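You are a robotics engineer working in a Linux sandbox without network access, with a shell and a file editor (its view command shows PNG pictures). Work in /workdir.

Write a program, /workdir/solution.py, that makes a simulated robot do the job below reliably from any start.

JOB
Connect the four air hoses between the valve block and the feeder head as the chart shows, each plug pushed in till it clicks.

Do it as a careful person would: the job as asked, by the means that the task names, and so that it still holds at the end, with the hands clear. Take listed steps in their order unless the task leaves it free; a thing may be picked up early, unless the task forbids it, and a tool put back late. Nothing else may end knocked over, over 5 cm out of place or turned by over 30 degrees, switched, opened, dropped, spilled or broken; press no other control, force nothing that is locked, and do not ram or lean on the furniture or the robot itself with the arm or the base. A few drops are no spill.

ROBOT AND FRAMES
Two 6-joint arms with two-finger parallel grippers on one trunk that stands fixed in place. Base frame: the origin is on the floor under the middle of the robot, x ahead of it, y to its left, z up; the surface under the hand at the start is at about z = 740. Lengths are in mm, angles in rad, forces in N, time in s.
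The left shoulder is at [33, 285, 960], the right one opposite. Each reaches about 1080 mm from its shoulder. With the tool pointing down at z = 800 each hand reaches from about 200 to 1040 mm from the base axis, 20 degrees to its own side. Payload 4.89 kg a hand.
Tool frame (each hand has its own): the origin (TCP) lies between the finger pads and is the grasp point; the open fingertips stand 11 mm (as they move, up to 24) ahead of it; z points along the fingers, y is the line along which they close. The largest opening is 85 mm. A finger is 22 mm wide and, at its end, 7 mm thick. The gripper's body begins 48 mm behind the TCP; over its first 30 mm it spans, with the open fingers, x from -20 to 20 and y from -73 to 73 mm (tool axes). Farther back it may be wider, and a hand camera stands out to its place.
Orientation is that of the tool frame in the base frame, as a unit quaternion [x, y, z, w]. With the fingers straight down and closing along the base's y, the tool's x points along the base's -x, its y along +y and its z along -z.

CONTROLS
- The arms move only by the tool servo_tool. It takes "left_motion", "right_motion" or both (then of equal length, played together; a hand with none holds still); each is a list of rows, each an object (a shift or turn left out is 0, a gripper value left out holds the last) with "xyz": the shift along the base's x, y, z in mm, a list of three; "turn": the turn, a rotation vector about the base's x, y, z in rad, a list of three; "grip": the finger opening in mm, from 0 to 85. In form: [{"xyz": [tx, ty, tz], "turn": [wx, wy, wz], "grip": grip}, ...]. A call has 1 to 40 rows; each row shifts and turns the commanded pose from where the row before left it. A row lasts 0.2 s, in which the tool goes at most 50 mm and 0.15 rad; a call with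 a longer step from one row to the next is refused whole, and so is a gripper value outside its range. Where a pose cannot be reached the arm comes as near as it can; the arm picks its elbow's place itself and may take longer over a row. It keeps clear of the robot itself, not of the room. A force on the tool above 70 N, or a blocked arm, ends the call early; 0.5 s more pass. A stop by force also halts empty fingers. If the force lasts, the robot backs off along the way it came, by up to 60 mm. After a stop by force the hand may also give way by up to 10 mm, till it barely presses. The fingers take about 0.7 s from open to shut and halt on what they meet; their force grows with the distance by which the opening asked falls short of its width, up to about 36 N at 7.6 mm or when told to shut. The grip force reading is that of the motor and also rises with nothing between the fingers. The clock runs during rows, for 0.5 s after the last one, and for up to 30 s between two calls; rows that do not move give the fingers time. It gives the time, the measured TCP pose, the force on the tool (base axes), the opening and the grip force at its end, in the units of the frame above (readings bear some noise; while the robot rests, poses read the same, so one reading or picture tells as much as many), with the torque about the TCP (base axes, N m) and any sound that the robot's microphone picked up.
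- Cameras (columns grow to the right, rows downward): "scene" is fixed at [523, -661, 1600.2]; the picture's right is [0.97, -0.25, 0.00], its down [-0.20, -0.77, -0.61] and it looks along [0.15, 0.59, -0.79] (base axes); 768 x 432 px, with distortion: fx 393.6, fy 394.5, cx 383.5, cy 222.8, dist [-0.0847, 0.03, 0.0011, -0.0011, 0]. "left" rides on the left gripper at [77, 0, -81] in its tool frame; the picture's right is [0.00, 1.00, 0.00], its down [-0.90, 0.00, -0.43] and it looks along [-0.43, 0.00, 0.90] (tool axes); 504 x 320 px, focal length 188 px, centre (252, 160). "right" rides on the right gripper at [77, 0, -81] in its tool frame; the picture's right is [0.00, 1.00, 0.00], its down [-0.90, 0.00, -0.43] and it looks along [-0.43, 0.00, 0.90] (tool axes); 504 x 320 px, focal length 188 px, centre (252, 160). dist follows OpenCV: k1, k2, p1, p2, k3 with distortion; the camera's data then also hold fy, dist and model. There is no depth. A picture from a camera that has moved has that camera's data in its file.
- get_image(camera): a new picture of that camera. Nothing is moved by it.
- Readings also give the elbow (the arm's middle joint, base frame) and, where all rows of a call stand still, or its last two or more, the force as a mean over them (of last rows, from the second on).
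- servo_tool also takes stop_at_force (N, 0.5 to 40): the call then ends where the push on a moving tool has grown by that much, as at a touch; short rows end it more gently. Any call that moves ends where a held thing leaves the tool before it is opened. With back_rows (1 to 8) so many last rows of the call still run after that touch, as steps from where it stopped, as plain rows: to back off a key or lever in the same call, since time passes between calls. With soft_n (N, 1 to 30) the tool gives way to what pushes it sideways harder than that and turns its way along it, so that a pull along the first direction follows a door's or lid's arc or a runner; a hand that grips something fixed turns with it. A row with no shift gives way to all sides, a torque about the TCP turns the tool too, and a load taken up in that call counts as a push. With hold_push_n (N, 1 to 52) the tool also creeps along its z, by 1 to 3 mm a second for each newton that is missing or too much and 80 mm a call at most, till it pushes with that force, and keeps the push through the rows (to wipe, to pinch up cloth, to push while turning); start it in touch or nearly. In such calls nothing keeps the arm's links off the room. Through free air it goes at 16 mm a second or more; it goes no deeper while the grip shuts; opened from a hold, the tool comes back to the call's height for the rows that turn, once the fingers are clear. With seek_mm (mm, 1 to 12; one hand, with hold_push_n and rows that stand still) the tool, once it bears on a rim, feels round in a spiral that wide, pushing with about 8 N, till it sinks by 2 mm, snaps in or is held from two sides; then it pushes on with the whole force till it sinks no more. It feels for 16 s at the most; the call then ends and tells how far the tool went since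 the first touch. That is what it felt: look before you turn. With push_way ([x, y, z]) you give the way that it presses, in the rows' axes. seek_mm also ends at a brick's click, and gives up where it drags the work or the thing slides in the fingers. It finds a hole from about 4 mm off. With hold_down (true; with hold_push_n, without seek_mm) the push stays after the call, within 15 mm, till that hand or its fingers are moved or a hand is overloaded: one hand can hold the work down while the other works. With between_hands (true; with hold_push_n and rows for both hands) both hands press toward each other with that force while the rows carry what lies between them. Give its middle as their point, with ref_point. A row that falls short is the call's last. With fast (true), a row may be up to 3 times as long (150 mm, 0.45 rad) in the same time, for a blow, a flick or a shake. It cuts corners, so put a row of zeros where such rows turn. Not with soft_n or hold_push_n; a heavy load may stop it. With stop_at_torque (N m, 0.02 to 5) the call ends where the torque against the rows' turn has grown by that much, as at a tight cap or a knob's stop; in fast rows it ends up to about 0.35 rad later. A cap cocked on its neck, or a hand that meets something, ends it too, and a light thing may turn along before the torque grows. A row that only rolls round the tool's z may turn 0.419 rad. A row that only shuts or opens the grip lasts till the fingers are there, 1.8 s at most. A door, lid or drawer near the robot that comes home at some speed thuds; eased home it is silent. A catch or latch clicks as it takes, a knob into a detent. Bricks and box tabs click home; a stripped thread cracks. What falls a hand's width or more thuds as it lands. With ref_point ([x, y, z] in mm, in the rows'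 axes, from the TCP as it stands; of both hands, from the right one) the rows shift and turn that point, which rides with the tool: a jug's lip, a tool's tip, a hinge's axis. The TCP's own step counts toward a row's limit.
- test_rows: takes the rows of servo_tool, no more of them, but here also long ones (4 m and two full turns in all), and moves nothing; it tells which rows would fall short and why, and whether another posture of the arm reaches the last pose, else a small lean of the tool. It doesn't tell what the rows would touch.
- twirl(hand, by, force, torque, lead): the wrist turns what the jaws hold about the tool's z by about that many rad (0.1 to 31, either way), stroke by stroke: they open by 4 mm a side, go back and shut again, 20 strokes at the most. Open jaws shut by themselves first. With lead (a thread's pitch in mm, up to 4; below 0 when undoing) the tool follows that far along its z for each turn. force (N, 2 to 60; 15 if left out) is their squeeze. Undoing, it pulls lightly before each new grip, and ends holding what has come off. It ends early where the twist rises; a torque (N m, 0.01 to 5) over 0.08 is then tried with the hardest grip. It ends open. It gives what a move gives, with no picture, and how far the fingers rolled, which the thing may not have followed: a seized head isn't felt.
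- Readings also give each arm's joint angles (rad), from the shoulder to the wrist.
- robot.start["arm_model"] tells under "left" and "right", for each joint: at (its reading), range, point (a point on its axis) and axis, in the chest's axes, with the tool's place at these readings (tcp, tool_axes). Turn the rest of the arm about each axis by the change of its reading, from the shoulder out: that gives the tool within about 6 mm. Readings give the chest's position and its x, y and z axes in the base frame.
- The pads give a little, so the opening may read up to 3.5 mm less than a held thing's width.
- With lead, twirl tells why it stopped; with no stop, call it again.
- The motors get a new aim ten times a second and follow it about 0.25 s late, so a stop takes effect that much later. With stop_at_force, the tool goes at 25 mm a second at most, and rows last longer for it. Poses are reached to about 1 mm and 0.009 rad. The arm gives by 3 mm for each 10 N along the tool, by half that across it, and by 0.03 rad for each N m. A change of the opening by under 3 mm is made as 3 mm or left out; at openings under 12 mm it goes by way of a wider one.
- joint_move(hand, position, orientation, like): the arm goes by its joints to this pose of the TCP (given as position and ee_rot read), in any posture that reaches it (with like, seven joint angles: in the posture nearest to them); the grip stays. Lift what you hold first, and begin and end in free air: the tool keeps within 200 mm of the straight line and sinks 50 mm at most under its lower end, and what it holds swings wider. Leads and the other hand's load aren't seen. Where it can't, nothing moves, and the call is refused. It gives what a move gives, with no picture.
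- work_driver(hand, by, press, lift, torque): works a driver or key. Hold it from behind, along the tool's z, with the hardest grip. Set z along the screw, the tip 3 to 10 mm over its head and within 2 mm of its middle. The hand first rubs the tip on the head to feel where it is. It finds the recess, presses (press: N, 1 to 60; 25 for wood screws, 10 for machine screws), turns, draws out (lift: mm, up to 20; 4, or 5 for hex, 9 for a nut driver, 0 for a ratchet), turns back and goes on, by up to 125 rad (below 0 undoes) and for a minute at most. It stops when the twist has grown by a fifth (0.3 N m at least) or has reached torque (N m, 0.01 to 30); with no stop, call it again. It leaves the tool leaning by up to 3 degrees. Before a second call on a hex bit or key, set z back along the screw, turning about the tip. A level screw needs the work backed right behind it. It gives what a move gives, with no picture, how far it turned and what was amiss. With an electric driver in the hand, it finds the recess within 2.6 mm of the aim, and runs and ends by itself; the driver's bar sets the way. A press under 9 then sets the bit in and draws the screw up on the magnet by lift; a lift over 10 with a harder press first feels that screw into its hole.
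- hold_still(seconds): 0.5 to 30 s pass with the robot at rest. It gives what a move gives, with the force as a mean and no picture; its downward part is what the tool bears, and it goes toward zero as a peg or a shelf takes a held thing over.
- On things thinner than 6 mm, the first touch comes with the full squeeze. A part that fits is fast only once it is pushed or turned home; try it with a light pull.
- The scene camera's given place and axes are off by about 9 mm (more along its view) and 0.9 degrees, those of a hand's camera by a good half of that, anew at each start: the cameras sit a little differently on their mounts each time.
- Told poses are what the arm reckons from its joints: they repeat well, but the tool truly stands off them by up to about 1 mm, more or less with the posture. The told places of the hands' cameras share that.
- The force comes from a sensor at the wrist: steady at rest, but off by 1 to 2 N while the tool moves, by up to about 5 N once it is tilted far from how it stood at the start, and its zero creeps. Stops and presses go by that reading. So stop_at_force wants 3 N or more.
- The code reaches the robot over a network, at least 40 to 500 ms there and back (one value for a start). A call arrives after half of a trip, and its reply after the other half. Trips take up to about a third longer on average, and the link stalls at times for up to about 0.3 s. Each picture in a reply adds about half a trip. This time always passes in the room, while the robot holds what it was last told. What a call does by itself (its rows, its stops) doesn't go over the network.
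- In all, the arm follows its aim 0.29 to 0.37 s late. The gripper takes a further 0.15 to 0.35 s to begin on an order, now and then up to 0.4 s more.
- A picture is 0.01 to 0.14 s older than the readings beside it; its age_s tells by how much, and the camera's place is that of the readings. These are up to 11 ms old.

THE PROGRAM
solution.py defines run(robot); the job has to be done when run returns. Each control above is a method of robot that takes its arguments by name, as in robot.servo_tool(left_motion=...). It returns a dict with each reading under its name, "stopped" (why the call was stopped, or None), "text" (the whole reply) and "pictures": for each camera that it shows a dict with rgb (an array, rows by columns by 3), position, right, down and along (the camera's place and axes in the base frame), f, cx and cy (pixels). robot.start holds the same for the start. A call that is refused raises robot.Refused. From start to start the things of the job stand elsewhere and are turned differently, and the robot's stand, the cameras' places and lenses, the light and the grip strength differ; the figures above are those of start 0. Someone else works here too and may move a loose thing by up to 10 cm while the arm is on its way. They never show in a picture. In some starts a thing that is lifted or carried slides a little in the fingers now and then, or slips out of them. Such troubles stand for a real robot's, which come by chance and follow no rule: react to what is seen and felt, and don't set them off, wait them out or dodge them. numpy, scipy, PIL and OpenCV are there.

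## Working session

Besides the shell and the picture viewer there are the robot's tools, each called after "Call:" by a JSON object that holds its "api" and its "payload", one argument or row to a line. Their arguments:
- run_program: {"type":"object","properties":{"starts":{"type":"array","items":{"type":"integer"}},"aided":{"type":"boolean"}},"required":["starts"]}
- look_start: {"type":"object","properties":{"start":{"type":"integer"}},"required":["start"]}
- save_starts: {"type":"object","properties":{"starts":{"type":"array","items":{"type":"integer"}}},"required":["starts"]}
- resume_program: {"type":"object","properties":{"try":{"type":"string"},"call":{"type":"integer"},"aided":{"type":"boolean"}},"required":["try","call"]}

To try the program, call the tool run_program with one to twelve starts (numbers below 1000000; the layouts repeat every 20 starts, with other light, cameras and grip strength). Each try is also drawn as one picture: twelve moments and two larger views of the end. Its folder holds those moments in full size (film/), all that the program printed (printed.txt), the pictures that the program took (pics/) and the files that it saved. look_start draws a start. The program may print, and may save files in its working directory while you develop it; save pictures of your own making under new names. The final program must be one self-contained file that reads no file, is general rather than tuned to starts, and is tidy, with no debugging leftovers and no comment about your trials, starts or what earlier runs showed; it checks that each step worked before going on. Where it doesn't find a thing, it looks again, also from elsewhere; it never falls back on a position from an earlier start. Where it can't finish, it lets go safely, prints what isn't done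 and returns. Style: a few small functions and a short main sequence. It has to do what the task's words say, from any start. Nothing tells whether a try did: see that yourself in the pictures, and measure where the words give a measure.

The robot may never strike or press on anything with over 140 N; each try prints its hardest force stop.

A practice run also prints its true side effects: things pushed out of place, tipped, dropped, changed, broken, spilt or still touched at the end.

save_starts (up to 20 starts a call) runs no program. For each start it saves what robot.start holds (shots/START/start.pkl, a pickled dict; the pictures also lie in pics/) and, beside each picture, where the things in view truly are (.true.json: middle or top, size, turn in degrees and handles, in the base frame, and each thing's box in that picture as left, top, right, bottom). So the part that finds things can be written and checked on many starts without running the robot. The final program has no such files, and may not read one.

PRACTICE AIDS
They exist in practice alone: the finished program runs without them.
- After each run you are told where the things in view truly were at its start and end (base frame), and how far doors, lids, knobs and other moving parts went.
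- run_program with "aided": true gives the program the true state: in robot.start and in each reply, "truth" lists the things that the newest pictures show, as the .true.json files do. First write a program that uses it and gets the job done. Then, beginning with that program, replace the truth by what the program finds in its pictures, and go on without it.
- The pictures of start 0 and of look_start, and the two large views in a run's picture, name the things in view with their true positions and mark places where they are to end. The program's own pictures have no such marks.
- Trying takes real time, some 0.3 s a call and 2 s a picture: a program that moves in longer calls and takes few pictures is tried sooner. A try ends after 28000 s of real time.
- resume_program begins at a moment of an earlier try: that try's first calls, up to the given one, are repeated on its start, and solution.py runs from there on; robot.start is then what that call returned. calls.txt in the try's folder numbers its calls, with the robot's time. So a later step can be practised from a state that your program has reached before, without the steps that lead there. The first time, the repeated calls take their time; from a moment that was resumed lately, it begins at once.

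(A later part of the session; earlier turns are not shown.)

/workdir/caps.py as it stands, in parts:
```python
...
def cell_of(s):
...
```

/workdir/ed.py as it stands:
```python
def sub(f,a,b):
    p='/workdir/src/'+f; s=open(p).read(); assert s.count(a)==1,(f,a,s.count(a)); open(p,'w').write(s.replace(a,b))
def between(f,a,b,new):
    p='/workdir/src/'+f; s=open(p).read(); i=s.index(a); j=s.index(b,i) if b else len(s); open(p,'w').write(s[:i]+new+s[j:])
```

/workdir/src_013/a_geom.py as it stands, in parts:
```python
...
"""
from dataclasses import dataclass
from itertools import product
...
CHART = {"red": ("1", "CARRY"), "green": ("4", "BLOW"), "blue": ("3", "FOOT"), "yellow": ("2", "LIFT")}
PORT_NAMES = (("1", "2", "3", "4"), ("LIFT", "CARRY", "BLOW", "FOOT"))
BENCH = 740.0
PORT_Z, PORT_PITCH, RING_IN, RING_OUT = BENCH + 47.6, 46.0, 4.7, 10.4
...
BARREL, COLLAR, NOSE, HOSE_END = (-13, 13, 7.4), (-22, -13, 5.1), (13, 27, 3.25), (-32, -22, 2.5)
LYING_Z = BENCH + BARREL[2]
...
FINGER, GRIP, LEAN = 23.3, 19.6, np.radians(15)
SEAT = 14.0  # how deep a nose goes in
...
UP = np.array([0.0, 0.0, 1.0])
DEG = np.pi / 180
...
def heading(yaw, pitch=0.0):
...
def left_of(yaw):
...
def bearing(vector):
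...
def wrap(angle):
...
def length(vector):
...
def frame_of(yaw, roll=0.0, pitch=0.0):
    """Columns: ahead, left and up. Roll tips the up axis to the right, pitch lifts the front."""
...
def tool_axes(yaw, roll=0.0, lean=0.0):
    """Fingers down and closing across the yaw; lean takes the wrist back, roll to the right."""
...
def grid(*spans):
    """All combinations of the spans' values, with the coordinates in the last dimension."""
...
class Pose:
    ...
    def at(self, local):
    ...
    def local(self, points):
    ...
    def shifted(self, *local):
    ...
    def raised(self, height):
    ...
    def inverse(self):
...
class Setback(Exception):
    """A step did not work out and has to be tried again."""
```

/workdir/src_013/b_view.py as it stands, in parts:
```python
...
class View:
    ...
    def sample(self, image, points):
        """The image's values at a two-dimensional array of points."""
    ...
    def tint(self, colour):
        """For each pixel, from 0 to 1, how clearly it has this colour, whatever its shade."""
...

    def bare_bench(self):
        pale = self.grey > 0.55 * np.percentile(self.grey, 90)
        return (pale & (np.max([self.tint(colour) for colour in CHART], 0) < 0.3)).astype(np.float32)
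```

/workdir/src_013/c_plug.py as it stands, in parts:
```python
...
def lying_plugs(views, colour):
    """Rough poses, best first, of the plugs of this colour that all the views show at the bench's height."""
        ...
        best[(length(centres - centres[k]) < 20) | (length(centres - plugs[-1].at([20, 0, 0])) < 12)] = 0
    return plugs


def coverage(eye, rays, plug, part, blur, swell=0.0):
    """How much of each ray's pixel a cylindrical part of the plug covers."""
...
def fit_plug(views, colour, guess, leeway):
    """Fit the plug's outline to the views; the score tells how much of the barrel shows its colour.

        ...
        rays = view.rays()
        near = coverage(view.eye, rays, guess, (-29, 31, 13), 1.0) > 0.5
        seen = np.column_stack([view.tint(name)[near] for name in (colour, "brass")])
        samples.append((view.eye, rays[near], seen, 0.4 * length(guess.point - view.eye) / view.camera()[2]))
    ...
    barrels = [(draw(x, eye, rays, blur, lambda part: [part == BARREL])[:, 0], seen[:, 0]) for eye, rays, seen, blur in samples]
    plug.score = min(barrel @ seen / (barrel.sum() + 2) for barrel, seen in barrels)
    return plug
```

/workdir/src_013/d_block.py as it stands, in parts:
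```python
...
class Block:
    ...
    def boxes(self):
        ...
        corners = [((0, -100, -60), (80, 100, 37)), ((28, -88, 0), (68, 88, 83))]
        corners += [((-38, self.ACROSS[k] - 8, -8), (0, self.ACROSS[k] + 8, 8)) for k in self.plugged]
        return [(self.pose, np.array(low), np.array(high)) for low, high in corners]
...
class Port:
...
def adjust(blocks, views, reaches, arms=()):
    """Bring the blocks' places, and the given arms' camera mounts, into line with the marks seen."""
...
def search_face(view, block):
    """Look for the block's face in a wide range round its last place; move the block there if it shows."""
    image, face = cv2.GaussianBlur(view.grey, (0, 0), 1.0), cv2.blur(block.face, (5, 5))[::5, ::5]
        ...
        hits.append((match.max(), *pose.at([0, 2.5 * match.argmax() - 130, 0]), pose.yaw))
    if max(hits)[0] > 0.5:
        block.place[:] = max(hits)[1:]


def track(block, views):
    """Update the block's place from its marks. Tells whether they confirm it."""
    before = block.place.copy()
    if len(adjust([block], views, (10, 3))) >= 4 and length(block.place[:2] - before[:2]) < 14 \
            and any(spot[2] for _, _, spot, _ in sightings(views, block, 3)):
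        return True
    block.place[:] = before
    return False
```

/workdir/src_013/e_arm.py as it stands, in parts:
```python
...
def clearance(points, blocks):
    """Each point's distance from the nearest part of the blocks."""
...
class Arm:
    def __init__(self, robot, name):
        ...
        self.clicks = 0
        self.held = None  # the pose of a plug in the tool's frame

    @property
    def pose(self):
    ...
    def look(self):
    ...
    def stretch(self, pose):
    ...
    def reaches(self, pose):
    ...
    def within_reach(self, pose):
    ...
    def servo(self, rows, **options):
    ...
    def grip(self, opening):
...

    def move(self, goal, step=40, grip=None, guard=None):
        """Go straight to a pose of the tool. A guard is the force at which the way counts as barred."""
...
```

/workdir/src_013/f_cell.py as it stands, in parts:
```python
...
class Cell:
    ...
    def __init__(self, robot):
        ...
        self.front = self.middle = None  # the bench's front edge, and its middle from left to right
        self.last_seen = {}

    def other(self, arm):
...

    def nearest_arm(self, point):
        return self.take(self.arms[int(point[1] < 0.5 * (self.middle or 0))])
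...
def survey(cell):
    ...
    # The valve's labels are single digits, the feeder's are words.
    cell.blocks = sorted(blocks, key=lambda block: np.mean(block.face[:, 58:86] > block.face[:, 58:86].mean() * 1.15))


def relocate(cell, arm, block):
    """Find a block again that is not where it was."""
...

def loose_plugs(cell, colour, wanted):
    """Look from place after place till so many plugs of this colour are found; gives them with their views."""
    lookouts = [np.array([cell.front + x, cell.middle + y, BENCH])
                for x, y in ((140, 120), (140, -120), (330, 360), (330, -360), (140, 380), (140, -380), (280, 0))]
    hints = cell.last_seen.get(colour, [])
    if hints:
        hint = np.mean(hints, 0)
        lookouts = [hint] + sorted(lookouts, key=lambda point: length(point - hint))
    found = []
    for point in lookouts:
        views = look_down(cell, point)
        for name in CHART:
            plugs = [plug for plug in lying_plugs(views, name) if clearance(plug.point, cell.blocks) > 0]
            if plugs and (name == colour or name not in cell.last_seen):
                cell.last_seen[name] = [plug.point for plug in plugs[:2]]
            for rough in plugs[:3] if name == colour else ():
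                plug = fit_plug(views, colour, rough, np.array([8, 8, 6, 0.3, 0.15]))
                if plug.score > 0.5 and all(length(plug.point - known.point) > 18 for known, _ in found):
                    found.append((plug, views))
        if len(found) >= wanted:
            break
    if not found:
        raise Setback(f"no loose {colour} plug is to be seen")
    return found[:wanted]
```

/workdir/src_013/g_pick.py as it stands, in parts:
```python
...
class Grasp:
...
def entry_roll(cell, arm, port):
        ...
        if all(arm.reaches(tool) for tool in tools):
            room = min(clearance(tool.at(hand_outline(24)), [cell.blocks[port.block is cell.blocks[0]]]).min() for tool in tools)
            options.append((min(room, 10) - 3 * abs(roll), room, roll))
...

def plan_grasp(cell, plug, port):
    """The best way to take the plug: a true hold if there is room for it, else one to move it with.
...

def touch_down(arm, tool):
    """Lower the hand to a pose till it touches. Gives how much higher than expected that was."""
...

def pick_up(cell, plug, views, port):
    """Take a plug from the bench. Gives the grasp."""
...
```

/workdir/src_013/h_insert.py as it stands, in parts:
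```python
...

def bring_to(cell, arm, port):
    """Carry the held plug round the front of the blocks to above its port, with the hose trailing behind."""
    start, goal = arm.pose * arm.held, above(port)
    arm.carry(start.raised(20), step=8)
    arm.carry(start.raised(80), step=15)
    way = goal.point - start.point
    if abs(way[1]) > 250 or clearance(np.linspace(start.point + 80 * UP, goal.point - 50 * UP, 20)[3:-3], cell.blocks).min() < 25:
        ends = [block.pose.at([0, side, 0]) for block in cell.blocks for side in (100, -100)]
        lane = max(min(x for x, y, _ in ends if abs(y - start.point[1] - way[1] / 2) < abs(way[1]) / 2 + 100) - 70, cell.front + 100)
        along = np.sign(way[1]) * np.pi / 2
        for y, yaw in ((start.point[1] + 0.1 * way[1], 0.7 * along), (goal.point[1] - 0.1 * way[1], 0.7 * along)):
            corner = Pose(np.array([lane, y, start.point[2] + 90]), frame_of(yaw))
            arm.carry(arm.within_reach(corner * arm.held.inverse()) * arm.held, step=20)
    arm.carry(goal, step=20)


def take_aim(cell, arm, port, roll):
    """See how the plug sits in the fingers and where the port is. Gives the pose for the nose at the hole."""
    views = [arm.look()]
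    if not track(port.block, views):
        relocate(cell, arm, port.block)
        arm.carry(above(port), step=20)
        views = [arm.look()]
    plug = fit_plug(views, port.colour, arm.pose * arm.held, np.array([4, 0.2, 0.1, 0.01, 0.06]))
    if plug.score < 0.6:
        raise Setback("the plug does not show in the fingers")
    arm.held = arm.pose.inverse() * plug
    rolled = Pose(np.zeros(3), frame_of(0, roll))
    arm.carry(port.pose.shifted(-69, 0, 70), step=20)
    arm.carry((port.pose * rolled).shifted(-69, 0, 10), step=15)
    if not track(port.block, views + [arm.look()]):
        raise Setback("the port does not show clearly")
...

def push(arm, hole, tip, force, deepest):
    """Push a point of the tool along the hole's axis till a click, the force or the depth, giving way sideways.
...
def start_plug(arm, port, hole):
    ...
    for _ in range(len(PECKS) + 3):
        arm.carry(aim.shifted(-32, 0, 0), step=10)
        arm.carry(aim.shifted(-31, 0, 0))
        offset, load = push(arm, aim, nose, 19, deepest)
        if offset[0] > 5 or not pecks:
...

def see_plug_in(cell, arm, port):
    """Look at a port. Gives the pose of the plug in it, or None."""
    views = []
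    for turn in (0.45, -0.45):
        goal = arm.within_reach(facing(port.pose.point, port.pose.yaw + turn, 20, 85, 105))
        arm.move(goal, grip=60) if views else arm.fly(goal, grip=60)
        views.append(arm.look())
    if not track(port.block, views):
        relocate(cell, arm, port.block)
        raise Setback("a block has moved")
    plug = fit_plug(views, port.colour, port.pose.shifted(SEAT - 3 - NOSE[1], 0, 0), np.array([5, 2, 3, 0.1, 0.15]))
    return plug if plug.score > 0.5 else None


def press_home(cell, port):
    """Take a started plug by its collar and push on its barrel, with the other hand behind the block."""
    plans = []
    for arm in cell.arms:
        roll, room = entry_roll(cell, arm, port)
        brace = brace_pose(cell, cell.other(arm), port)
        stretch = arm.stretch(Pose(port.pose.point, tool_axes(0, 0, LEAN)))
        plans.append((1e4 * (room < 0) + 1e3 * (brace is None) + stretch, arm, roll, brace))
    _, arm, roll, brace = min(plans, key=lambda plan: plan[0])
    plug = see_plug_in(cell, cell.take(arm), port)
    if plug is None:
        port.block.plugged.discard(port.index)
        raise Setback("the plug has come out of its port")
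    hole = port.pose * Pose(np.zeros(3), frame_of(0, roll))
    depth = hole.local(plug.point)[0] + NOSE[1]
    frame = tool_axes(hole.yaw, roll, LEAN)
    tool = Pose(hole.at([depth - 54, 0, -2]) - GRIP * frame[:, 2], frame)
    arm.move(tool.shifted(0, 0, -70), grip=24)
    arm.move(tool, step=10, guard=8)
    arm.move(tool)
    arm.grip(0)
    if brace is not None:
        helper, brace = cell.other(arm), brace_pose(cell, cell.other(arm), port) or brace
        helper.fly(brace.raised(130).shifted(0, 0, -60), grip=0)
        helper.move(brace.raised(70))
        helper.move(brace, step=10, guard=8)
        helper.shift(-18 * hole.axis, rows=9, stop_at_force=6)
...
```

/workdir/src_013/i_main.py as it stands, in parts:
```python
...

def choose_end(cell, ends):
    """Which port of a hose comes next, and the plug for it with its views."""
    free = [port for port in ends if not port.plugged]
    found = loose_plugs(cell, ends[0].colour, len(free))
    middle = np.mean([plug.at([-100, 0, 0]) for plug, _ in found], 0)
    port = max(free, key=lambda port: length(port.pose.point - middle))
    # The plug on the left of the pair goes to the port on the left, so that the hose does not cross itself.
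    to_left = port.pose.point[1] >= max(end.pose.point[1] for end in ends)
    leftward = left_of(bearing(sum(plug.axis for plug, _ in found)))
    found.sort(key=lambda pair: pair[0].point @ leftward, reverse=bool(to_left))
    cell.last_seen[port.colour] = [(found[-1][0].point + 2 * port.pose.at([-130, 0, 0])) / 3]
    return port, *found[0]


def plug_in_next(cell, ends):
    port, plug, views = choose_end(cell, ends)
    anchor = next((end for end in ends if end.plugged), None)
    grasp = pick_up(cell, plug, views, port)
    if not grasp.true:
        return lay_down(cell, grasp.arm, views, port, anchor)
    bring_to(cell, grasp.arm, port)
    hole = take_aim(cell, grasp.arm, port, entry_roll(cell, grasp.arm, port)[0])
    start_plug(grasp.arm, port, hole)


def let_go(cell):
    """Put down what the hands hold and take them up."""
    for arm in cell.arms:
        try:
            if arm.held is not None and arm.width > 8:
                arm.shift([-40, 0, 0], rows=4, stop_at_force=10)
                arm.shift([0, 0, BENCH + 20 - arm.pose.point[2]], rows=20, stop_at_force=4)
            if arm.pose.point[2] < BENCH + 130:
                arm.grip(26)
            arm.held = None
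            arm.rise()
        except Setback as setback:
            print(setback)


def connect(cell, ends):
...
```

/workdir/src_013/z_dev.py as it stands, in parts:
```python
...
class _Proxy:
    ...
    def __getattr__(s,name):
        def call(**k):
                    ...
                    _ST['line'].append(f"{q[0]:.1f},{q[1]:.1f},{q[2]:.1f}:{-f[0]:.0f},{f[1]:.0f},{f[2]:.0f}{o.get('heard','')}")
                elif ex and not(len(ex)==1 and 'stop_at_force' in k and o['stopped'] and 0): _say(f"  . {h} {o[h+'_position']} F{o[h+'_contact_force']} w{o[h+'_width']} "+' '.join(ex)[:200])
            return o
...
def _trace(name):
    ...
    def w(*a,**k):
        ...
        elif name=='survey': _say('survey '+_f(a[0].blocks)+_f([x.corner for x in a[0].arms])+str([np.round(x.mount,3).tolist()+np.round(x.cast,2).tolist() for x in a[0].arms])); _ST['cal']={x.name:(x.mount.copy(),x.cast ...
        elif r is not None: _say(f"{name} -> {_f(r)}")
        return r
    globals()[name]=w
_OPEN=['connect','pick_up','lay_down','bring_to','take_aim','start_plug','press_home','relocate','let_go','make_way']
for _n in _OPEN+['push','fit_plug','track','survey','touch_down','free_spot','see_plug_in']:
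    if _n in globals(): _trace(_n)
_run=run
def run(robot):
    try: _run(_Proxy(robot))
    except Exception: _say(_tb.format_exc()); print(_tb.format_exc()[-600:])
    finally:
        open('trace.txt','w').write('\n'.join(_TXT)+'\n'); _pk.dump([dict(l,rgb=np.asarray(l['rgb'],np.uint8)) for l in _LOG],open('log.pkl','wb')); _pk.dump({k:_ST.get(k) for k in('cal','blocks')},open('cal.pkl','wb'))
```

```bash
cd /workdir && cat > e1.py <<'EOF'
from ed import sub,between
# ---- views and plugs
sub('b_view.py','''    def bare_bench(self):
        pale = self.grey > 0.55 * np.percentile(self.grey, 90)
        return (pale & (np.max([self.tint(colour) for colour in CHART], 0) < 0.3)).astype(np.float32)
''','''    def shows(self, colours):
        return np.max([self.tint(colour) for colour in colours], 0) > 0.3

    def bare_bench(self):
        return np.float32((self.grey > 0.55 * np.percentile(self.grey, 90)) & ~self.shows(CHART))
''')
sub('c_plug.py','''        near = coverage(view.eye, rays, guess, (-29, 31, 13), 1.0) > 0.5
''','''        hidden = cv2.dilate(np.uint8(view.shows({"red", "green", "blue"} - {colour})), np.ones((3, 3)))
        near = (coverage(view.eye, rays, guess, (-29, 31, 13), 1.0) > 0.5) & (hidden == 0)
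''')
between('c_plug.py','    return plug\n\n\n' if False else '''    plug.score = min(barrel @ seen''',None,'''    plug.score = min(barrel @ seen / (barrel.sum() + 2) for barrel, seen in barrels)
    return plug


def strand(views, colour, around):
    """The points near a place at which all the views show this colour."""
    span = np.arange(-130, 130, 2.5)
    points = grid(span, span, np.arange(2.5, 60, 2.5)).reshape(len(span), -1, 3) + [*around[:2], BENCH]
    return points[np.min([view.sample(view.tint(colour), points) for view in views], 0) > 0.25]


def hose_behind(plug, points):
    """Poses along a plug's hose, as far back as its points can be followed."""
    poses = [plug.shifted(-24, 0, 0)]
    while len(poses) < 8:
        near = points[length((points - poses[-1].at([-14, 0, 0])) * [1, 1, 0.6]) < 8]
        if not len(near):
            break
        poses.append(Pose(near.mean(0), frame_of(bearing(poses[-1].point - near.mean(0)))))
    return poses[1:]


''')
# ---- blocks
sub('d_block.py','((-38, self.ACROSS[k] - 8, -8)','((-48, self.ACROSS[k] - 8, -8)')
sub('d_block.py','''    if max(hits)[0] > 0.5:
        block.place[:] = max(hits)[1:]
''','''    block.place[:] = max(hits)[1:]
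''')
sub('d_block.py','''"""Look for the block's face in a wide range round its last place; move the block there if it shows."""''','''"""Put the block where, in a wide range round its last place, its face matches best."""''')
between('d_block.py','def track(block, views):',None,'''def track(block, views):
    """Update the block's place from its marks, also if it has been moved. Tells whether they confirm it."""
    before = block.place.copy()
    for moved in (False, True):
        if moved:
            search_face(views[0], block)
        guess = block.place.copy()
        seen = adjust([block], views, (10, 3))
        if len(seen) >= 4 and length(block.place[:2] - guess[:2]) < 14 and any(spot[2] for _, _, spot, _ in seen):
            return True
        block.place[:] = before
    return False


def shows_plug(views, port):
    barrel = port.pose.at(grid([-24, -20, -16], [-4, 0, 4], [0])[:, :, 0])
    return np.median([view.sample(view.tint(port.colour), barrel).mean() for view in views]) > 0.45


''')
# ---- arm
sub('e_arm.py','''        self.held = None  # the pose of a plug in the tool's frame
''','''        self.held = None  # the pose of a plug in the tool's frame
        self.full = 0.0  # the opening with that plug in the fingers
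''')
between('e_arm.py','    def move(self, goal',None,'''    def way(self, goal, count):
        """Poses from the present one straight to a goal, in so many steps."""
        points = np.linspace(self.pose.point, goal.point, count + 1)
        angles = np.linspace(self.angles(self.pose), self.angles(goal), count + 1)
        return [Pose(point, tool_axes(*three)) for point, three in zip(points, angles)]

    def move(self, goal, step=40, grip=None, guard=None):
        """Go straight to a pose of the tool. A guard is the force at which the way counts as barred."""
        for _ in range(2):
            start, turn = self.pose.point, abs(self.angles(goal) - self.angles(self.pose)).sum()
            poses = self.way(goal, int(min(max(length(goal.point - start) / step, turn / 0.13), 39)) + 1)
            rows = [{"xyz": (after.point - before.point).tolist(),
                     "turn": Rotation.from_matrix(after.frame @ before.frame.T).as_rotvec().tolist()}
                    for before, after in zip(poses, poses[1:])]
            rows[0].update({} if grip is None else {"grip": grip})
            if self.servo(rows, **({"stop_at_force": guard} if guard else {})):
                back = start - self.pose.point
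                self.shift(back * min(1, 20 / (length(back) + 1)), rows=2)
                raise Setback(f"something is in the way of the {self.name} hand")
            if length(goal.point - self.pose.point) < 2.5:
                return
        if length(goal.point - self.pose.point) > 6:
            raise Setback(f"the {self.name} hand fell short of its goal")

    def rise(self, height=BENCH + 200):
        """Draw back along the fingers, then go up to where nothing stands in the way."""
        if self.pose.point[2] < min(height, BENCH + 130) - 10:
            self.move(self.pose.shifted(0, 0, -70), step=20)
        if self.pose.point[2] < height - 10:
            self.move(self.pose.raised(height - self.pose.point[2]))

    def fly(self, goal, grip=None):
        """Go to a pose over the top of everything on the bench, and round the machines beside it."""
        self.rise()
        *way, over = self.way(goal.raised(max(BENCH + 200 - goal.point[2], 0)), 5)
        for pose in way[1:]:
            if not self.reaches(pose):
                self.move(self.within_reach(pose))
        self.move(over, grip=grip)
        if goal.point[2] < BENCH + 195:
            self.move(goal)

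    def park(self):
        home = Pose(np.array([370, 460 * self.side, BENCH + 320]), tool_axes(0))
        if length(self.pose.point - home.point) > 30:
            self.fly(home)

    def carry(self, plug, step=20, guard=7):
        """Move the held plug to a pose."""
        self.move(plug * self.held.inverse(), step, guard=guard)
        if self.width < 0.6 * self.full:
            raise Setback("the plug slipped out")


''')
# ---- cell
sub('f_cell.py','''        self.last_seen = {}
''','''        self.ports = []
        self.last_seen = {}
        self.tried = []  # the tool's poses in earlier grasps
''')
sub('f_cell.py','''    def nearest_arm(''','''    def neighbour(self, block):
        return self.blocks[block is self.blocks[0]]

    def nearest_arm(''')
sub('f_cell.py','''block.face[:, 58:86].mean() * 1.15))
''','''block.face[:, 58:86].mean() * 1.15))
    cell.ports = [Port(name, colour, block, names.index(name)) for colour, pair in CHART.items()
                  for name, block, names in zip(pair, cell.blocks, PORT_NAMES)]
''')
between('f_cell.py','def relocate(','def loose_plugs(','''def look_from(arm, poses):
    views = []
    for pose in map(arm.within_reach, poses):
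        arm.move(pose) if views else arm.fly(pose, grip=85)
        views.append(arm.look())
    return views


def look_down(cell, point, offsets):
    """Views of the bench from above, at these offsets from a point."""
    arm = cell.nearest_arm(point)
    over = arm.within_reach(Pose(np.array([point[0], point[1] + 50 * arm.side, BENCH + 195]), tool_axes(0)))
    return look_from(arm, [Pose(over.point + [x, (y - 50) * arm.side, 0], over.frame) for x, y in offsets])


def inspect(cell, block):
    """See where a block stands and which of its ports hold their plugs."""
    for back, height in ((120, 150), (200, 170)):
        poses = [facing(block.place[:3], block.place[3] + turn, 20, back, height) for turn in (0, 0.45, -0.45)]
        views = look_from(cell.nearest_arm(block.place), poses)
        if track(block, views):
            ports = [port for port in cell.ports if port.block is block]
            block.plugged = {port.index for port in ports if shows_plug(views, port)}
            for port in ports:
                port.clicked &= port.plugged
            return
    raise Setback("a block is not to be seen")


def rests_on_bench(plug):
    return plug.score > 0.5 and abs(plug.point[2] - LYING_Z - 4) < 11 and abs(plug.pitch) < 25 * DEG


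''')
between('f_cell.py','def loose_plugs(',None,'''def loose_plugs(cell, colour, wanted):
    """Look from place after place till so many plugs of this colour are found."""
    lookouts = [np.array([cell.front + x, cell.middle + y, BENCH])
                for x, y in ((140, 120), (140, -120), (330, 360), (330, -360), (140, 380), (140, -380), (280, 0))]
    hints = cell.last_seen.get(colour, [])
    if hints:
        hint = np.mean(hints, 0)
        lookouts = [hint] + sorted(lookouts, key=lambda point: length(point - hint))
    found = []
    for point in lookouts:
        views = look_down(cell, point, ((10, 50), (10, -50)))
        for name in CHART:
            plugs = [plug for plug in lying_plugs(views, name) if clearance(plug.point, cell.blocks) > 0]
            if plugs and (name == colour or name not in cell.last_seen):
                cell.last_seen[name] = [plug.point for plug in plugs[:2]]
            for rough in plugs[:3] if name == colour else ():
                plug = fit_plug(views, colour, rough, np.array([8, 8, 4, 0.3, 0.1]))
                if rests_on_bench(plug) and all(length(plug.point - known.point) > 18 for known in found):
                    found.append(plug)
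        if len(found) >= wanted:
            break
    if not found:
        raise Setback(f"no loose {colour} plug is to be seen")
    return found[:wanted]


''')
# ---- picking
sub('g_pick.py','[cell.blocks[port.block is cell.blocks[0]]]','[cell.neighbour(port.block)]')
between('g_pick.py','def plan_grasp(','def touch_down(','''def grasps(cell, plug, hose, port):
    """Ways to take the plug or its hose, each with its cost.

    The fingers may come askew, as the plug swings into line when they shut.
    """
    for arm, (behind, spot) in product(cell.arms, enumerate([plug] + hose)):
        enters = entry_roll(cell, arm, port)[1] > 0
        to_port = arm.stretch(Pose(port.pose.point, tool_axes(0, 0, LEAN)))
        turns, rolls, leans = ((0, 25, -25), (0,), (0,)) if behind else (range(-60, 61, 10), (0, 8, -8, 15, -15, 22, -22), (15, 0, 30))
        for flip, turn, roll, lean in product((0, 180), turns, rolls, leans):
            opening, yaw = 24 + min(0.3 * abs(turn), 12), spot.yaw + (flip + turn) * DEG
            tool = hold_for(yaw, roll * DEG, lean * DEG, opening, spot.point - (2.5 - abs(turn) / 30) * heading(yaw))
            true = enters and (behind, flip, roll, lean) == (0, 0, 0, 15)
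            shallow = max(tool.at([0, 0, FINGER])[2] - BENCH - 4, 0)
            if shallow < 5:
                cost = (turn / 25) ** 2 + 7 * (not true) + shallow + flip / 180 + abs(roll) / 20 + lean / 100
                cost += min(behind, 1) * (2 + 0.5 * behind) + max(arm.stretch(tool), to_port) / 1000
                yield cost, Grasp(arm, tool, opening, true)


def plan_grasp(cell, plug, views, port):
    """The best way to take the plug: a true hold if there is room for it, else one to move it with."""
    hose = hose_behind(plug, strand(views, port.colour, plug.point))
    others = np.vstack([strand(views, colour, plug.point) for colour in CHART if colour != port.colour])
    others = others[(length(others - plug.at([20, 0, 0])) > 10) & (clearance(others, cell.blocks) > 0)]
    options = []
    for cost, grasp in grasps(cell, plug, hose, port):
        caught = np.all(abs(grasp.tool.local(others)[:, :2]) < [13, grasp.opening / 2 + 8], axis=1).sum() > 3
        repeats = sum(length(tool.point - grasp.tool.point) < 8 and tool.axis @ grasp.tool.axis > 0.96 for tool in cell.tried)
        cost += 14 * caught + 7 * (caught and grasp.true) + 3 * repeats
        grasp.true &= not caught
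        options.append((cost, grasp))
    for _, grasp in sorted(options, key=lambda option: option[0]):
        way = [grasp.tool.shifted(0, 0, -back) for back in (0, 40, 80)]
        if all(grasp.arm.reaches(tool) and cell.room(tool, grasp.opening) > 3 for tool in way):
            cell.tried.append(grasp.tool)
            return grasp
    raise Setback("there is no room for the fingers at the plug")


''')
between('g_pick.py','def pick_up(',None,'''def refit(views, colour, plug):
    plug = fit_plug(views, colour, plug, np.array([5, 5, 4, 0.2, 0.1]))
    if not rests_on_bench(plug):
        raise Setback("the plug is no longer where it was seen")
    return plug


def pick_up(cell, plug, views, port):
    """Take a plug from the bench. Gives the grasp."""
    plug = refit(views, port.colour, plug)
    grasp = plan_grasp(cell, plug, views, port)
    arm = cell.take(grasp.arm)
    arm.fly(grasp.tool.shifted(0, 0, -130).raised(55), grip=grasp.opening)
    arm.move(grasp.tool.shifted(0, 0, -70), guard=8)
    close = refit(views + [arm.look()], port.colour, plug)
    shift, turn = (close.point - plug.point) * [1, 1, 0], frame_of(close.yaw - plug.yaw)
    tool = Pose(grasp.tool.point + shift, turn @ grasp.tool.frame)
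    arm.move(tool.shifted(0, 0, -60), guard=8)
    early = touch_down(arm, tool)
    arm.servo([{"xyz": [0, 0, 1]}, {"grip": 0}])
    if arm.width < 1.5:
        raise Setback("the fingers missed the plug")
    grasp.true &= abs(early) < 1.8 and abs(close.point[2] - LYING_Z) < 3 and 13.5 < arm.width < 15.8
    if grasp.true:
        close = Pose(np.array([*close.point[:2], LYING_Z + early]), frame_of(arm.angles(arm.pose)[0]))
        close.point -= arm.pose.local(close.point)[1] * arm.pose.frame[:, 1]
    arm.held, arm.full = arm.pose.inverse() * close, arm.width
    return grasp


def free_spot(cell, arm, colour, views):
    """A bare place near the held plug where it can be taken with a true hold."""
    plug = arm.pose * arm.held
    spots = grid(np.arange(-200, 201, 10), np.arange(-200, 201, 10), [0]).reshape(-1, 3) + [*plug.point[:2], BENCH]
    footprint = grid(np.arange(-48, 41, 4), np.arange(-30, 31, 3), [0]).reshape(-1, 3) @ frame_of(plug.yaw).T
    cost = length(spots - plug.point) + 5 * np.maximum(80 - clearance(spots, cell.blocks), 0)
    cost += 5 * np.maximum(cell.front + 70 - spots[:, 0], 0)
    for view in views:
        cost += 500 * (1 - view.sample(view.bare_bench(), spots[:, None] + footprint).mean(1))
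    for port in cell.ports:
        if port.colour == colour and port.plugged:
            span = port.pose.local(spots)
            cost += 5 * np.maximum(length(span) - 360, 0) + 3 * np.maximum(90 - span[:, 1] * np.sign(port.pose.local(plug.point)[1]), 0)
    for k in np.argsort(cost)[:200]:
        way = (spots[k] - plug.point) * [1, 1, 0]
        tools = [Pose(arm.pose.point + share * way, arm.pose.frame) for share in (0.3, 0.6, 1)]
        if arm.reaches(tools[-1]) and min(cell.room(tool, 15) for tool in tools) > 0:
            return Pose(plug.point + way, plug.frame)
    return plug


def lay_down(cell, arm, colour, views=()):
    """Put the held plug down at a free place, or where its way there is barred."""
    try:
        if arm.pose.point[2] < BENCH + 35:
            arm.carry((arm.pose * arm.held).raised(10))
        arm.carry(free_spot(cell, arm, colour, views), guard=9)
    except Setback as setback:
        print(setback)
    cell.last_seen[colour] = [(arm.pose * arm.held).point]
    arm.shift([0, 0, BENCH + 15 - arm.pose.point[2]], rows=20, stop_at_force=4)
    arm.servo([{"xyz": [0, 0, 2]}, {"grip": max(arm.width + 10, 26)}])
    arm.held = None
    arm.rise()


''')
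# ---- inserting
between('h_insert.py','def bring_to(','def push(','''def bring_to(cell, arm, port):
    """Carry the held plug round the front of the blocks to above its port."""
    start, goal = (arm.pose * arm.held).raised(90), above(port)
    arm.carry(start)
    if clearance(np.linspace(start.point, goal.point, 20)[2:-2] * [1, 1, 0] + PORT_Z * UP, cell.blocks).min() < 10:
        for block in cell.blocks:
            if (block.place[1] - goal.point[1]) * (start.point[1] - goal.point[1]) > 0 or block is port.block:
                side = np.sign(start.point[1] - goal.point[1])
                corner = block.pose.shifted(-60, 130 * side, 80)
                if (corner.point[1] - start.point[1]) * side < 40 and (corner.point[1] - goal.point[1]) * side > 0:
                    arm.carry(arm.within_reach(corner * arm.held.inverse()) * arm.held)
    arm.carry(goal)


def take_aim(arm, port, roll):
    """See how the plug sits in the fingers and where the port is. Gives the pose for the nose at the hole."""
    views = [arm.look()]
    track(port.block, views)
    plug = fit_plug(views, port.colour, arm.pose * arm.held, np.array([4, 0.2, 0.1, 0.01, 0.06]))
    if plug.score < 0.6:
        raise Setback("the plug does not show in the fingers")
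    arm.held = arm.pose.inverse() * plug
    rolled = Pose(np.zeros(3), frame_of(0, roll))
    arm.carry(port.pose.shifted(-69, 0, 70))
    arm.carry((port.pose * rolled).shifted(-69, 0, 10))
    if not track(port.block, views + [arm.look()]):
        raise Setback("the port does not show clearly")
    return port.pose * rolled


''')
between('h_insert.py','def bring_to(','def take_aim(','''def bring_to(cell, arm, port):
    """Carry the held plug round the front of the blocks to above its port."""
    plug, goal = (arm.pose * arm.held).raised(90), above(port)
    arm.carry(plug)
    side = np.sign(plug.point[1] - goal.point[1])
    for block in sorted(cell.blocks, key=lambda block: -side * block.place[1]):
        way = np.linspace(plug.point, goal.point, 30) * [1, 1, 0] + PORT_Z * UP
        if clearance(way, [block]).min() < 0 and block.pose.local(plug.point)[0] > -20:
            plug = arm.within_reach(block.pose.shifted(-70, 130 * side, 80) * arm.held.inverse()) * arm.held
            arm.carry(plug)
    arm.carry(goal)


''')
sub('h_insert.py','''        arm.carry(aim.shifted(-32, 0, 0), step=10)
        arm.carry(aim.shifted(-31, 0, 0))
''','''        arm.carry(aim.shifted(-33, 0, 0), step=10)
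        arm.carry(aim.shifted(-31, 0, 0), guard=None)
''')
between('h_insert.py','def see_plug_in(',None,'''def see_plug_in(cell, arm, port):
    """The pose of the plug that sticks in a port."""
    views = look_from(cell.take(arm), [facing(port.pose.point, port.pose.yaw + turn, 20, 85, 110) for turn in (0.45, -0.45)])
    if not track(port.block, views):
        raise Setback("the port does not show clearly")
    plug = fit_plug(views, port.colour, port.pose.shifted(SEAT - 3 - NOSE[1], 0, 0), np.array([5, 2, 3, 0.1, 0.15]))
    if plug.score < 0.5:
        raise Setback("the plug has come out of its port")
    return plug


def hold_block(cell, arm, port):
    """Set the arm's shut fingers against the back of the port's block. Gives the way back, empty if it failed."""
    brace = brace_pose(cell, arm, port)
    if brace is None:
        return []
    way = [brace.raised(130).shifted(0, 0, -60), brace.raised(70)]
    try:
        arm.fly(way[0], grip=0)
        arm.move(way[1], guard=8)
        arm.move(brace, step=10, guard=8)
        arm.shift(-18 * port.pose.axis, rows=9, stop_at_force=6)
    except Setback as setback:
        print(setback)
        arm.park()
        return []
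    return [arm.pose.shifted(*(14 * port.pose.axis @ arm.pose.frame)).raised(10)] + way[::-1]


def press_home(cell, port):
    """Take a started plug by its collar and push on its barrel, with the other hand behind the block."""
    def drawback(arm):
        cramped, alone = entry_roll(cell, arm, port)[1] < 0, brace_pose(cell, cell.other(arm), port) is None
        return cramped, alone, arm.stretch(Pose(port.pose.point, tool_axes(0, 0, LEAN)))

    arm = min(cell.arms, key=drawback)
    plug, roll = see_plug_in(cell, arm, port), entry_roll(cell, arm, port)[0]
    hole = port.pose * Pose(np.zeros(3), frame_of(0, roll))
    depth = hole.local(plug.point)[0] + NOSE[1]
    frame = tool_axes(hole.yaw, roll, LEAN)
    tool = Pose(hole.at([depth - 54, 0, -2]) - GRIP * frame[:, 2], frame)
    arm.move(tool.shifted(0, 0, -70), grip=24)
    arm.move(tool, step=10, guard=8)
    arm.move(tool)
    arm.grip(0)
    way_back, clicks = hold_block(cell, cell.other(arm), port), arm.clicks
    _, load = push(arm, hole, arm.pose.local(hole.at([depth - 2.5, 0, 0])), 52, SEAT + (9 if way_back else 4))
    port.clicked = arm.clicks > clicks or -load[0] > 50
    arm.grip(24)
    arm.move(tool)
    for pose in way_back:
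        cell.other(arm).move(pose, step=20)
    cell.take(arm).rise(BENCH + 150)


def make_way(cell, port):
    """If the other block stands too close before a port, push it a little aside."""
    if max(entry_roll(cell, arm, port)[1] for arm in cell.arms) > 3:
        return
    block = cell.neighbour(port.block)
    side, arm = np.sign(block.pose.local(port.pose.point)[1]), cell.nearest_arm(block.place)
    frame = tool_axes(block.pose.yaw, -side * 20 * DEG)
    tools = [Pose(block.pose.at([depth, 122 * side, 10]) - FINGER * frame[:, 2], frame) for depth in (40, 25, 12)]
    tool = next((tool for tool in tools if cell.room(tool, 0) > 3), tools[-1])
    arm.fly(tool.shifted(0, 0, -90), grip=0)
    arm.move(tool, guard=8)
    inward = -side * block.pose.frame[:, 1]
    arm.shift(25 * inward, rows=10, stop_at_force=5)
    goal = arm.pose.point + 18 * inward
    for _ in range(10):
        if (goal - arm.pose.point) @ inward > 2:
            arm.shift(4 * inward, rows=2)
    arm.shift(-25 * inward, rows=2)
    inspect(cell, block)


''')
between('i_main.py','def choose_end(',None,'''def choose_end(cell, ends):
    """Which port of a hose comes next, and the plug for it."""
    free = [port for port in ends if not port.plugged]
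    plugs = loose_plugs(cell, ends[0].colour, len(free))
    aside = np.mean([plug.point[1] for plug in plugs]) - np.mean([block.place[1] for block in cell.blocks])
    if abs(aside) > 225 or len(plugs) == 1:
        # Inner plug to the near port, so that the other plug stays clear of the hoses before the blocks.
        plug = min(plugs, key=lambda plug: aside * plug.point[1])
        port = max(free, key=lambda port: aside * port.pose.point[1])
    else:
        # Front plug first; the left one of the pair goes to the left, so that the hose does not cross itself.
        plug, other = sorted(plugs, key=lambda plug: plug.point[0])
        leftward = (plug.point - other.point) @ left_of(bearing(plug.axis + other.axis))
        port = max(free, key=lambda port: leftward * port.pose.point[1])
    cell.last_seen[port.colour] = [(other.point + port.pose.at([-100, 0, 0])) / 2 for other in plugs if other is not plug] or [plug.point]
    return port, plug


def plug_in_next(cell, ends):
    """Bring one more plug of a hose into its port, or to a place where it is easier to take."""
    port, plug = choose_end(cell, ends)
    views = look_down(cell, plug.at([-15, 0, 0]), ((20, 55), (20, -55), (-60, 0)))
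    grasp = pick_up(cell, plug, views, port)
    if not grasp.true:
        return lay_down(cell, grasp.arm, port.colour, views)
    bring_to(cell, grasp.arm, port)
    hole = take_aim(grasp.arm, port, entry_roll(cell, grasp.arm, port)[0])
    start_plug(grasp.arm, port, hole)


def let_go(cell, colour):
    """Put down what the hands hold and take them up."""
    for arm in 2 * cell.arms:
        with excused():
            if arm.held is not None:
                lay_down(cell, arm, colour)
            if arm.pose.point[2] < BENCH + 80 and arm.width < 20:
                arm.grip(24)
            arm.rise()


def connect(cell, colour):
    ends = [port for port in cell.ports if port.colour == colour]
    for _ in range(8):
        started = [port for port in ends if port.plugged and not port.clicked]
        try:
            if started:
                press_home(cell, started[0])
            elif not all(port.clicked for port in ends):
                plug_in_next(cell, ends)
        except Setback as setback:
            print(f"{colour} hose: {setback}")
            let_go(cell, colour)
            for block in cell.blocks:
                inspect(cell, block)


def run(robot):
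    cell = Cell(robot)
    for _ in range(3):
        with excused():
            if not cell.ports:
                survey(cell)
            for port in cell.ports:
                if not port.plugged:
                    make_way(cell, port)
            for colour in CHART:
                connect(cell, colour)
            for block in cell.blocks:
                inspect(cell, block)
            if all(port.clicked for port in cell.ports):
                break
    for arm in 2 * cell.arms:
        with excused():
            arm.park()
    missing = [f"{colour} hose at {name}" for colour, pair in CHART.items() for name in pair
               if not any(port.clicked and port.name == name for port in cell.ports)]
    print("Not done: " + ", ".join(missing) if missing else "All four hoses are connected.")


''')
sub('a_geom.py','''    """A step did not work out and has to be tried again."""
''','''    """A step did not work out and has to be tried again."""


@contextmanager
def excused():
    """Report a setback and go on."""
    try:
        yield
    except Setback as setback:
        print(setback)
''')
sub('a_geom.py','from dataclasses','from contextlib import contextmanager\nfrom dataclasses')
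sub('g_pick.py','''    try:
        if arm.pose.point[2] < BENCH + 35:
            arm.carry((arm.pose * arm.held).raised(10))
        arm.carry(free_spot(cell, arm, colour, views), guard=9)
    except Setback as setback:
        print(setback)
''','''    with excused():
        if arm.pose.point[2] < BENCH + 35:
            arm.carry((arm.pose * arm.held).raised(10))
        arm.carry(free_spot(cell, arm, colour, views), guard=9)
''')
# ---- dev
sub('z_dev.py',"'relocate','let_go','make_way']","'let_go']")
sub('z_dev.py',"'free_spot','see_plug_in']:","'free_spot','see_plug_in','inspect','hose_behind','plan_grasp','hold_block']:")
sub('z_dev.py',"        elif r is not None: _say","        elif name=='inspect': _say(f'inspect {_f(a[1])} {a[1].plugged}')\n        elif name=='hose_behind': _say(f'hose {len(r)} of {len(a[1])}')\n        elif name=='hold_block': _say(f'hold_block {a[1].name} {len(r)}')\n        elif name=='plan_grasp': _say(f'plan {_f(r)} at {_f(a[1].local(r.tool.at([0,0,GRIP])).round())} dyaw {wrap(r.arm.angles(r.tool)[0]-a[1].yaw)/DEG:.0f}')\n        elif r is not None: _say")
sub('z_dev.py',"_run=run\n","_run=run; _print=print\ndef print(x): _say('PRINT '+str(x)); _ST['said']=_ST.get('said',0)+1; _ST['lastsaid']=str(x)\n")
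sub('z_dev.py',"print(_tb.format_exc()[-600:])\n    finally:\n","_print(_tb.format_exc()[-600:])\n    finally:\n        _print(_ST.get('said'),_ST.get('lastsaid'))\n")
sub('z_dev.py',"elif ex and not(len(ex)==1 and 'stop_at_force' in k and o['stopped'] and 0): _say(f\"  . {h} {o[h+'_position']} F{o[h+'_contact_force']} w{o[h+'_width']} \"+' '.join(ex)[:200])",
 "elif ex and not(k.get('stop_at_force',9)<6.5 and not o.get('heard') and 'as was asked' in str(o['stopped'])): _say(f\"  . {h} {o[h+'_position']} F{o[h+'_contact_force']} w{o[h+'_width']} \"+' '.join(ex).replace('the force on the tool changed by as much as was asked','GUARD')[:200])")
EOF
python3 e1.py && ./build.sh && python3 -m pyflakes solution.py 2>/dev/null | head
```

```text
1157 solution.py
```

```bash
cd /workdir && cat > e2.py <<'EOF'
from ed import sub,between
between('h_insert.py','def bring_to(','def take_aim(','''def bring_to(cell, arm, port):
    """Carry the held plug round the front of the blocks to above its port."""
    goal = above(port)
    plug = (arm.pose * arm.held).raised(130)
    arm.carry(plug)
    side = np.sign(plug.point[1] - goal.point[1])
    for block, end in product(sorted(cell.blocks, key=lambda block: -side * block.place[1]), (side, -side)):
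        way = np.linspace(plug.point, goal.point, 30) - 75 * UP
        corner = block.pose.shifted(-70, 130 * end, 95)
        if clearance(way, [block]).min() < 5 and (corner.point[1] - plug.point[1]) * side < 80:
            plug = arm.within_reach(corner * arm.held.inverse()) * arm.held
            arm.carry(plug)
    arm.carry(goal)


''')
sub('h_insert.py',"way = [brace.raised(130).shifted(0, 0, -60), brace.raised(70)]","way = [brace.raised(130).shifted(0, 0, -60), brace.raised(70), brace]")
sub('h_insert.py',"    return [arm.pose.shifted(*(14 * port.pose.axis @ arm.pose.frame)).raised(10)] + way[::-1]","    return way[::-1]")
sub('d_block.py',"        if len(seen) >= 4 and length(block.place[:2] - guess[:2]) < 14 and any(spot[2] for _, _, spot, _ in seen):",
 "        labels = {spot[1] for _, _, spot, _ in seen if spot[2]}\n        if len(seen) >= 4 and len(labels) > moved and length(block.place[:2] - guess[:2]) < 14:")
EOF
python3 e2.py && ./build.sh && cat > t8.py <<'EOF'
from caps import *
import time
L,V,C=load('runs/013_start0')
c=cell_of(0); c.front=450; c.middle=0
for b,(p,f) in zip(c.blocks,C['blocks']): b.place=p; b.face=f
c.ports=[Port(name, colour, block, names.index(name)) for colour, pair in CHART.items() for name, block, names in zip(pair, c.blocks, PORT_NAMES)]
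for col,ks,pi in (('green',(30,31,34),3),('blue',(51,52,53),4),('yellow',(63,64,65),7)):
    vs=[V[k] for k in ks]; t=time.time()
    for r in lying_plugs(vs[:2],col)[:3]:
        p=fit_plug(vs[:2],col,r,np.array([8,8,4,.3,.1])); print(col,p.point,p.yaw/DEG,p.pitch/DEG,p.score,[q['centre'] for q in L[ks[0]]['truth'] if q['name']==col+' plug'])
        if rests_on_bench(p):
            p=fit_plug(vs,col,p,np.array([5,5,4,.2,.1])); print('  ',p.point,p.score)
            h=hose_behind(p,strand(vs,col,p.point)); print([q.point.round() for q in h])
            g=plan_grasp(c,p,vs,c.ports[pi]); print(g.arm.name,g.arm.angles(g.tool)/DEG,p.local(g.tool.at([0,0,GRIP])),g.true,time.time()-t)
EOF
python3 t8.py
```

```text
1160 solution.py
green [692.1 -92.8 748. ] 2.6265327428695744 2.9812670799759973 0.6145663948675889 [[734.0, 18.0, 788.0], [695.0, -93.0, 748.0]]
   [692.8 -92.9 747.4] 0.6065134846805745
[]
right [ 2.9  0.  15. ] [-2.5 -0.   0.1] False 1.0171101093292236
blue [642.  140.8 748. ] 50.211179032311925 0.3647858473928141 0.7461285905271354 [[644.0, 143.0, 748.0], [672.0, -196.0, 788.0]]
   [642.5 140.9 747. ] 0.7067309817231647
[]
left [-90.6   0.   30. ] [2.  1.7 2.7] False 1.0111114978790283
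blue [ 672.1 -198.   783.6] -28.34857664522718 -0.1963160773737171 0.8238316467434367 [[644.0, 143.0, 748.0], [672.0, -196.0, 788.0]]
yellow [ 644.6 -199.7  745.3] -52.7862936638063 -2.061352408508705 0.7019839740982411 [[719.0, 109.0, 788.0], [646.0, -201.0, 748.0]]
   [ 644.3 -199.2  746. ] 0.6897636193707068
[array([ 621., -172.,  748.])]
right [-52.1  15.   -0. ] [-2.5 -0.9  3.5] False 1.131927251815796
yellow [718.9 110.5 785. ] 9.761935749892327 6.6607187616669865 0.8680257050156696 [[719.0, 109.0, 788.0], [646.0, -201.0, 748.0]]
```

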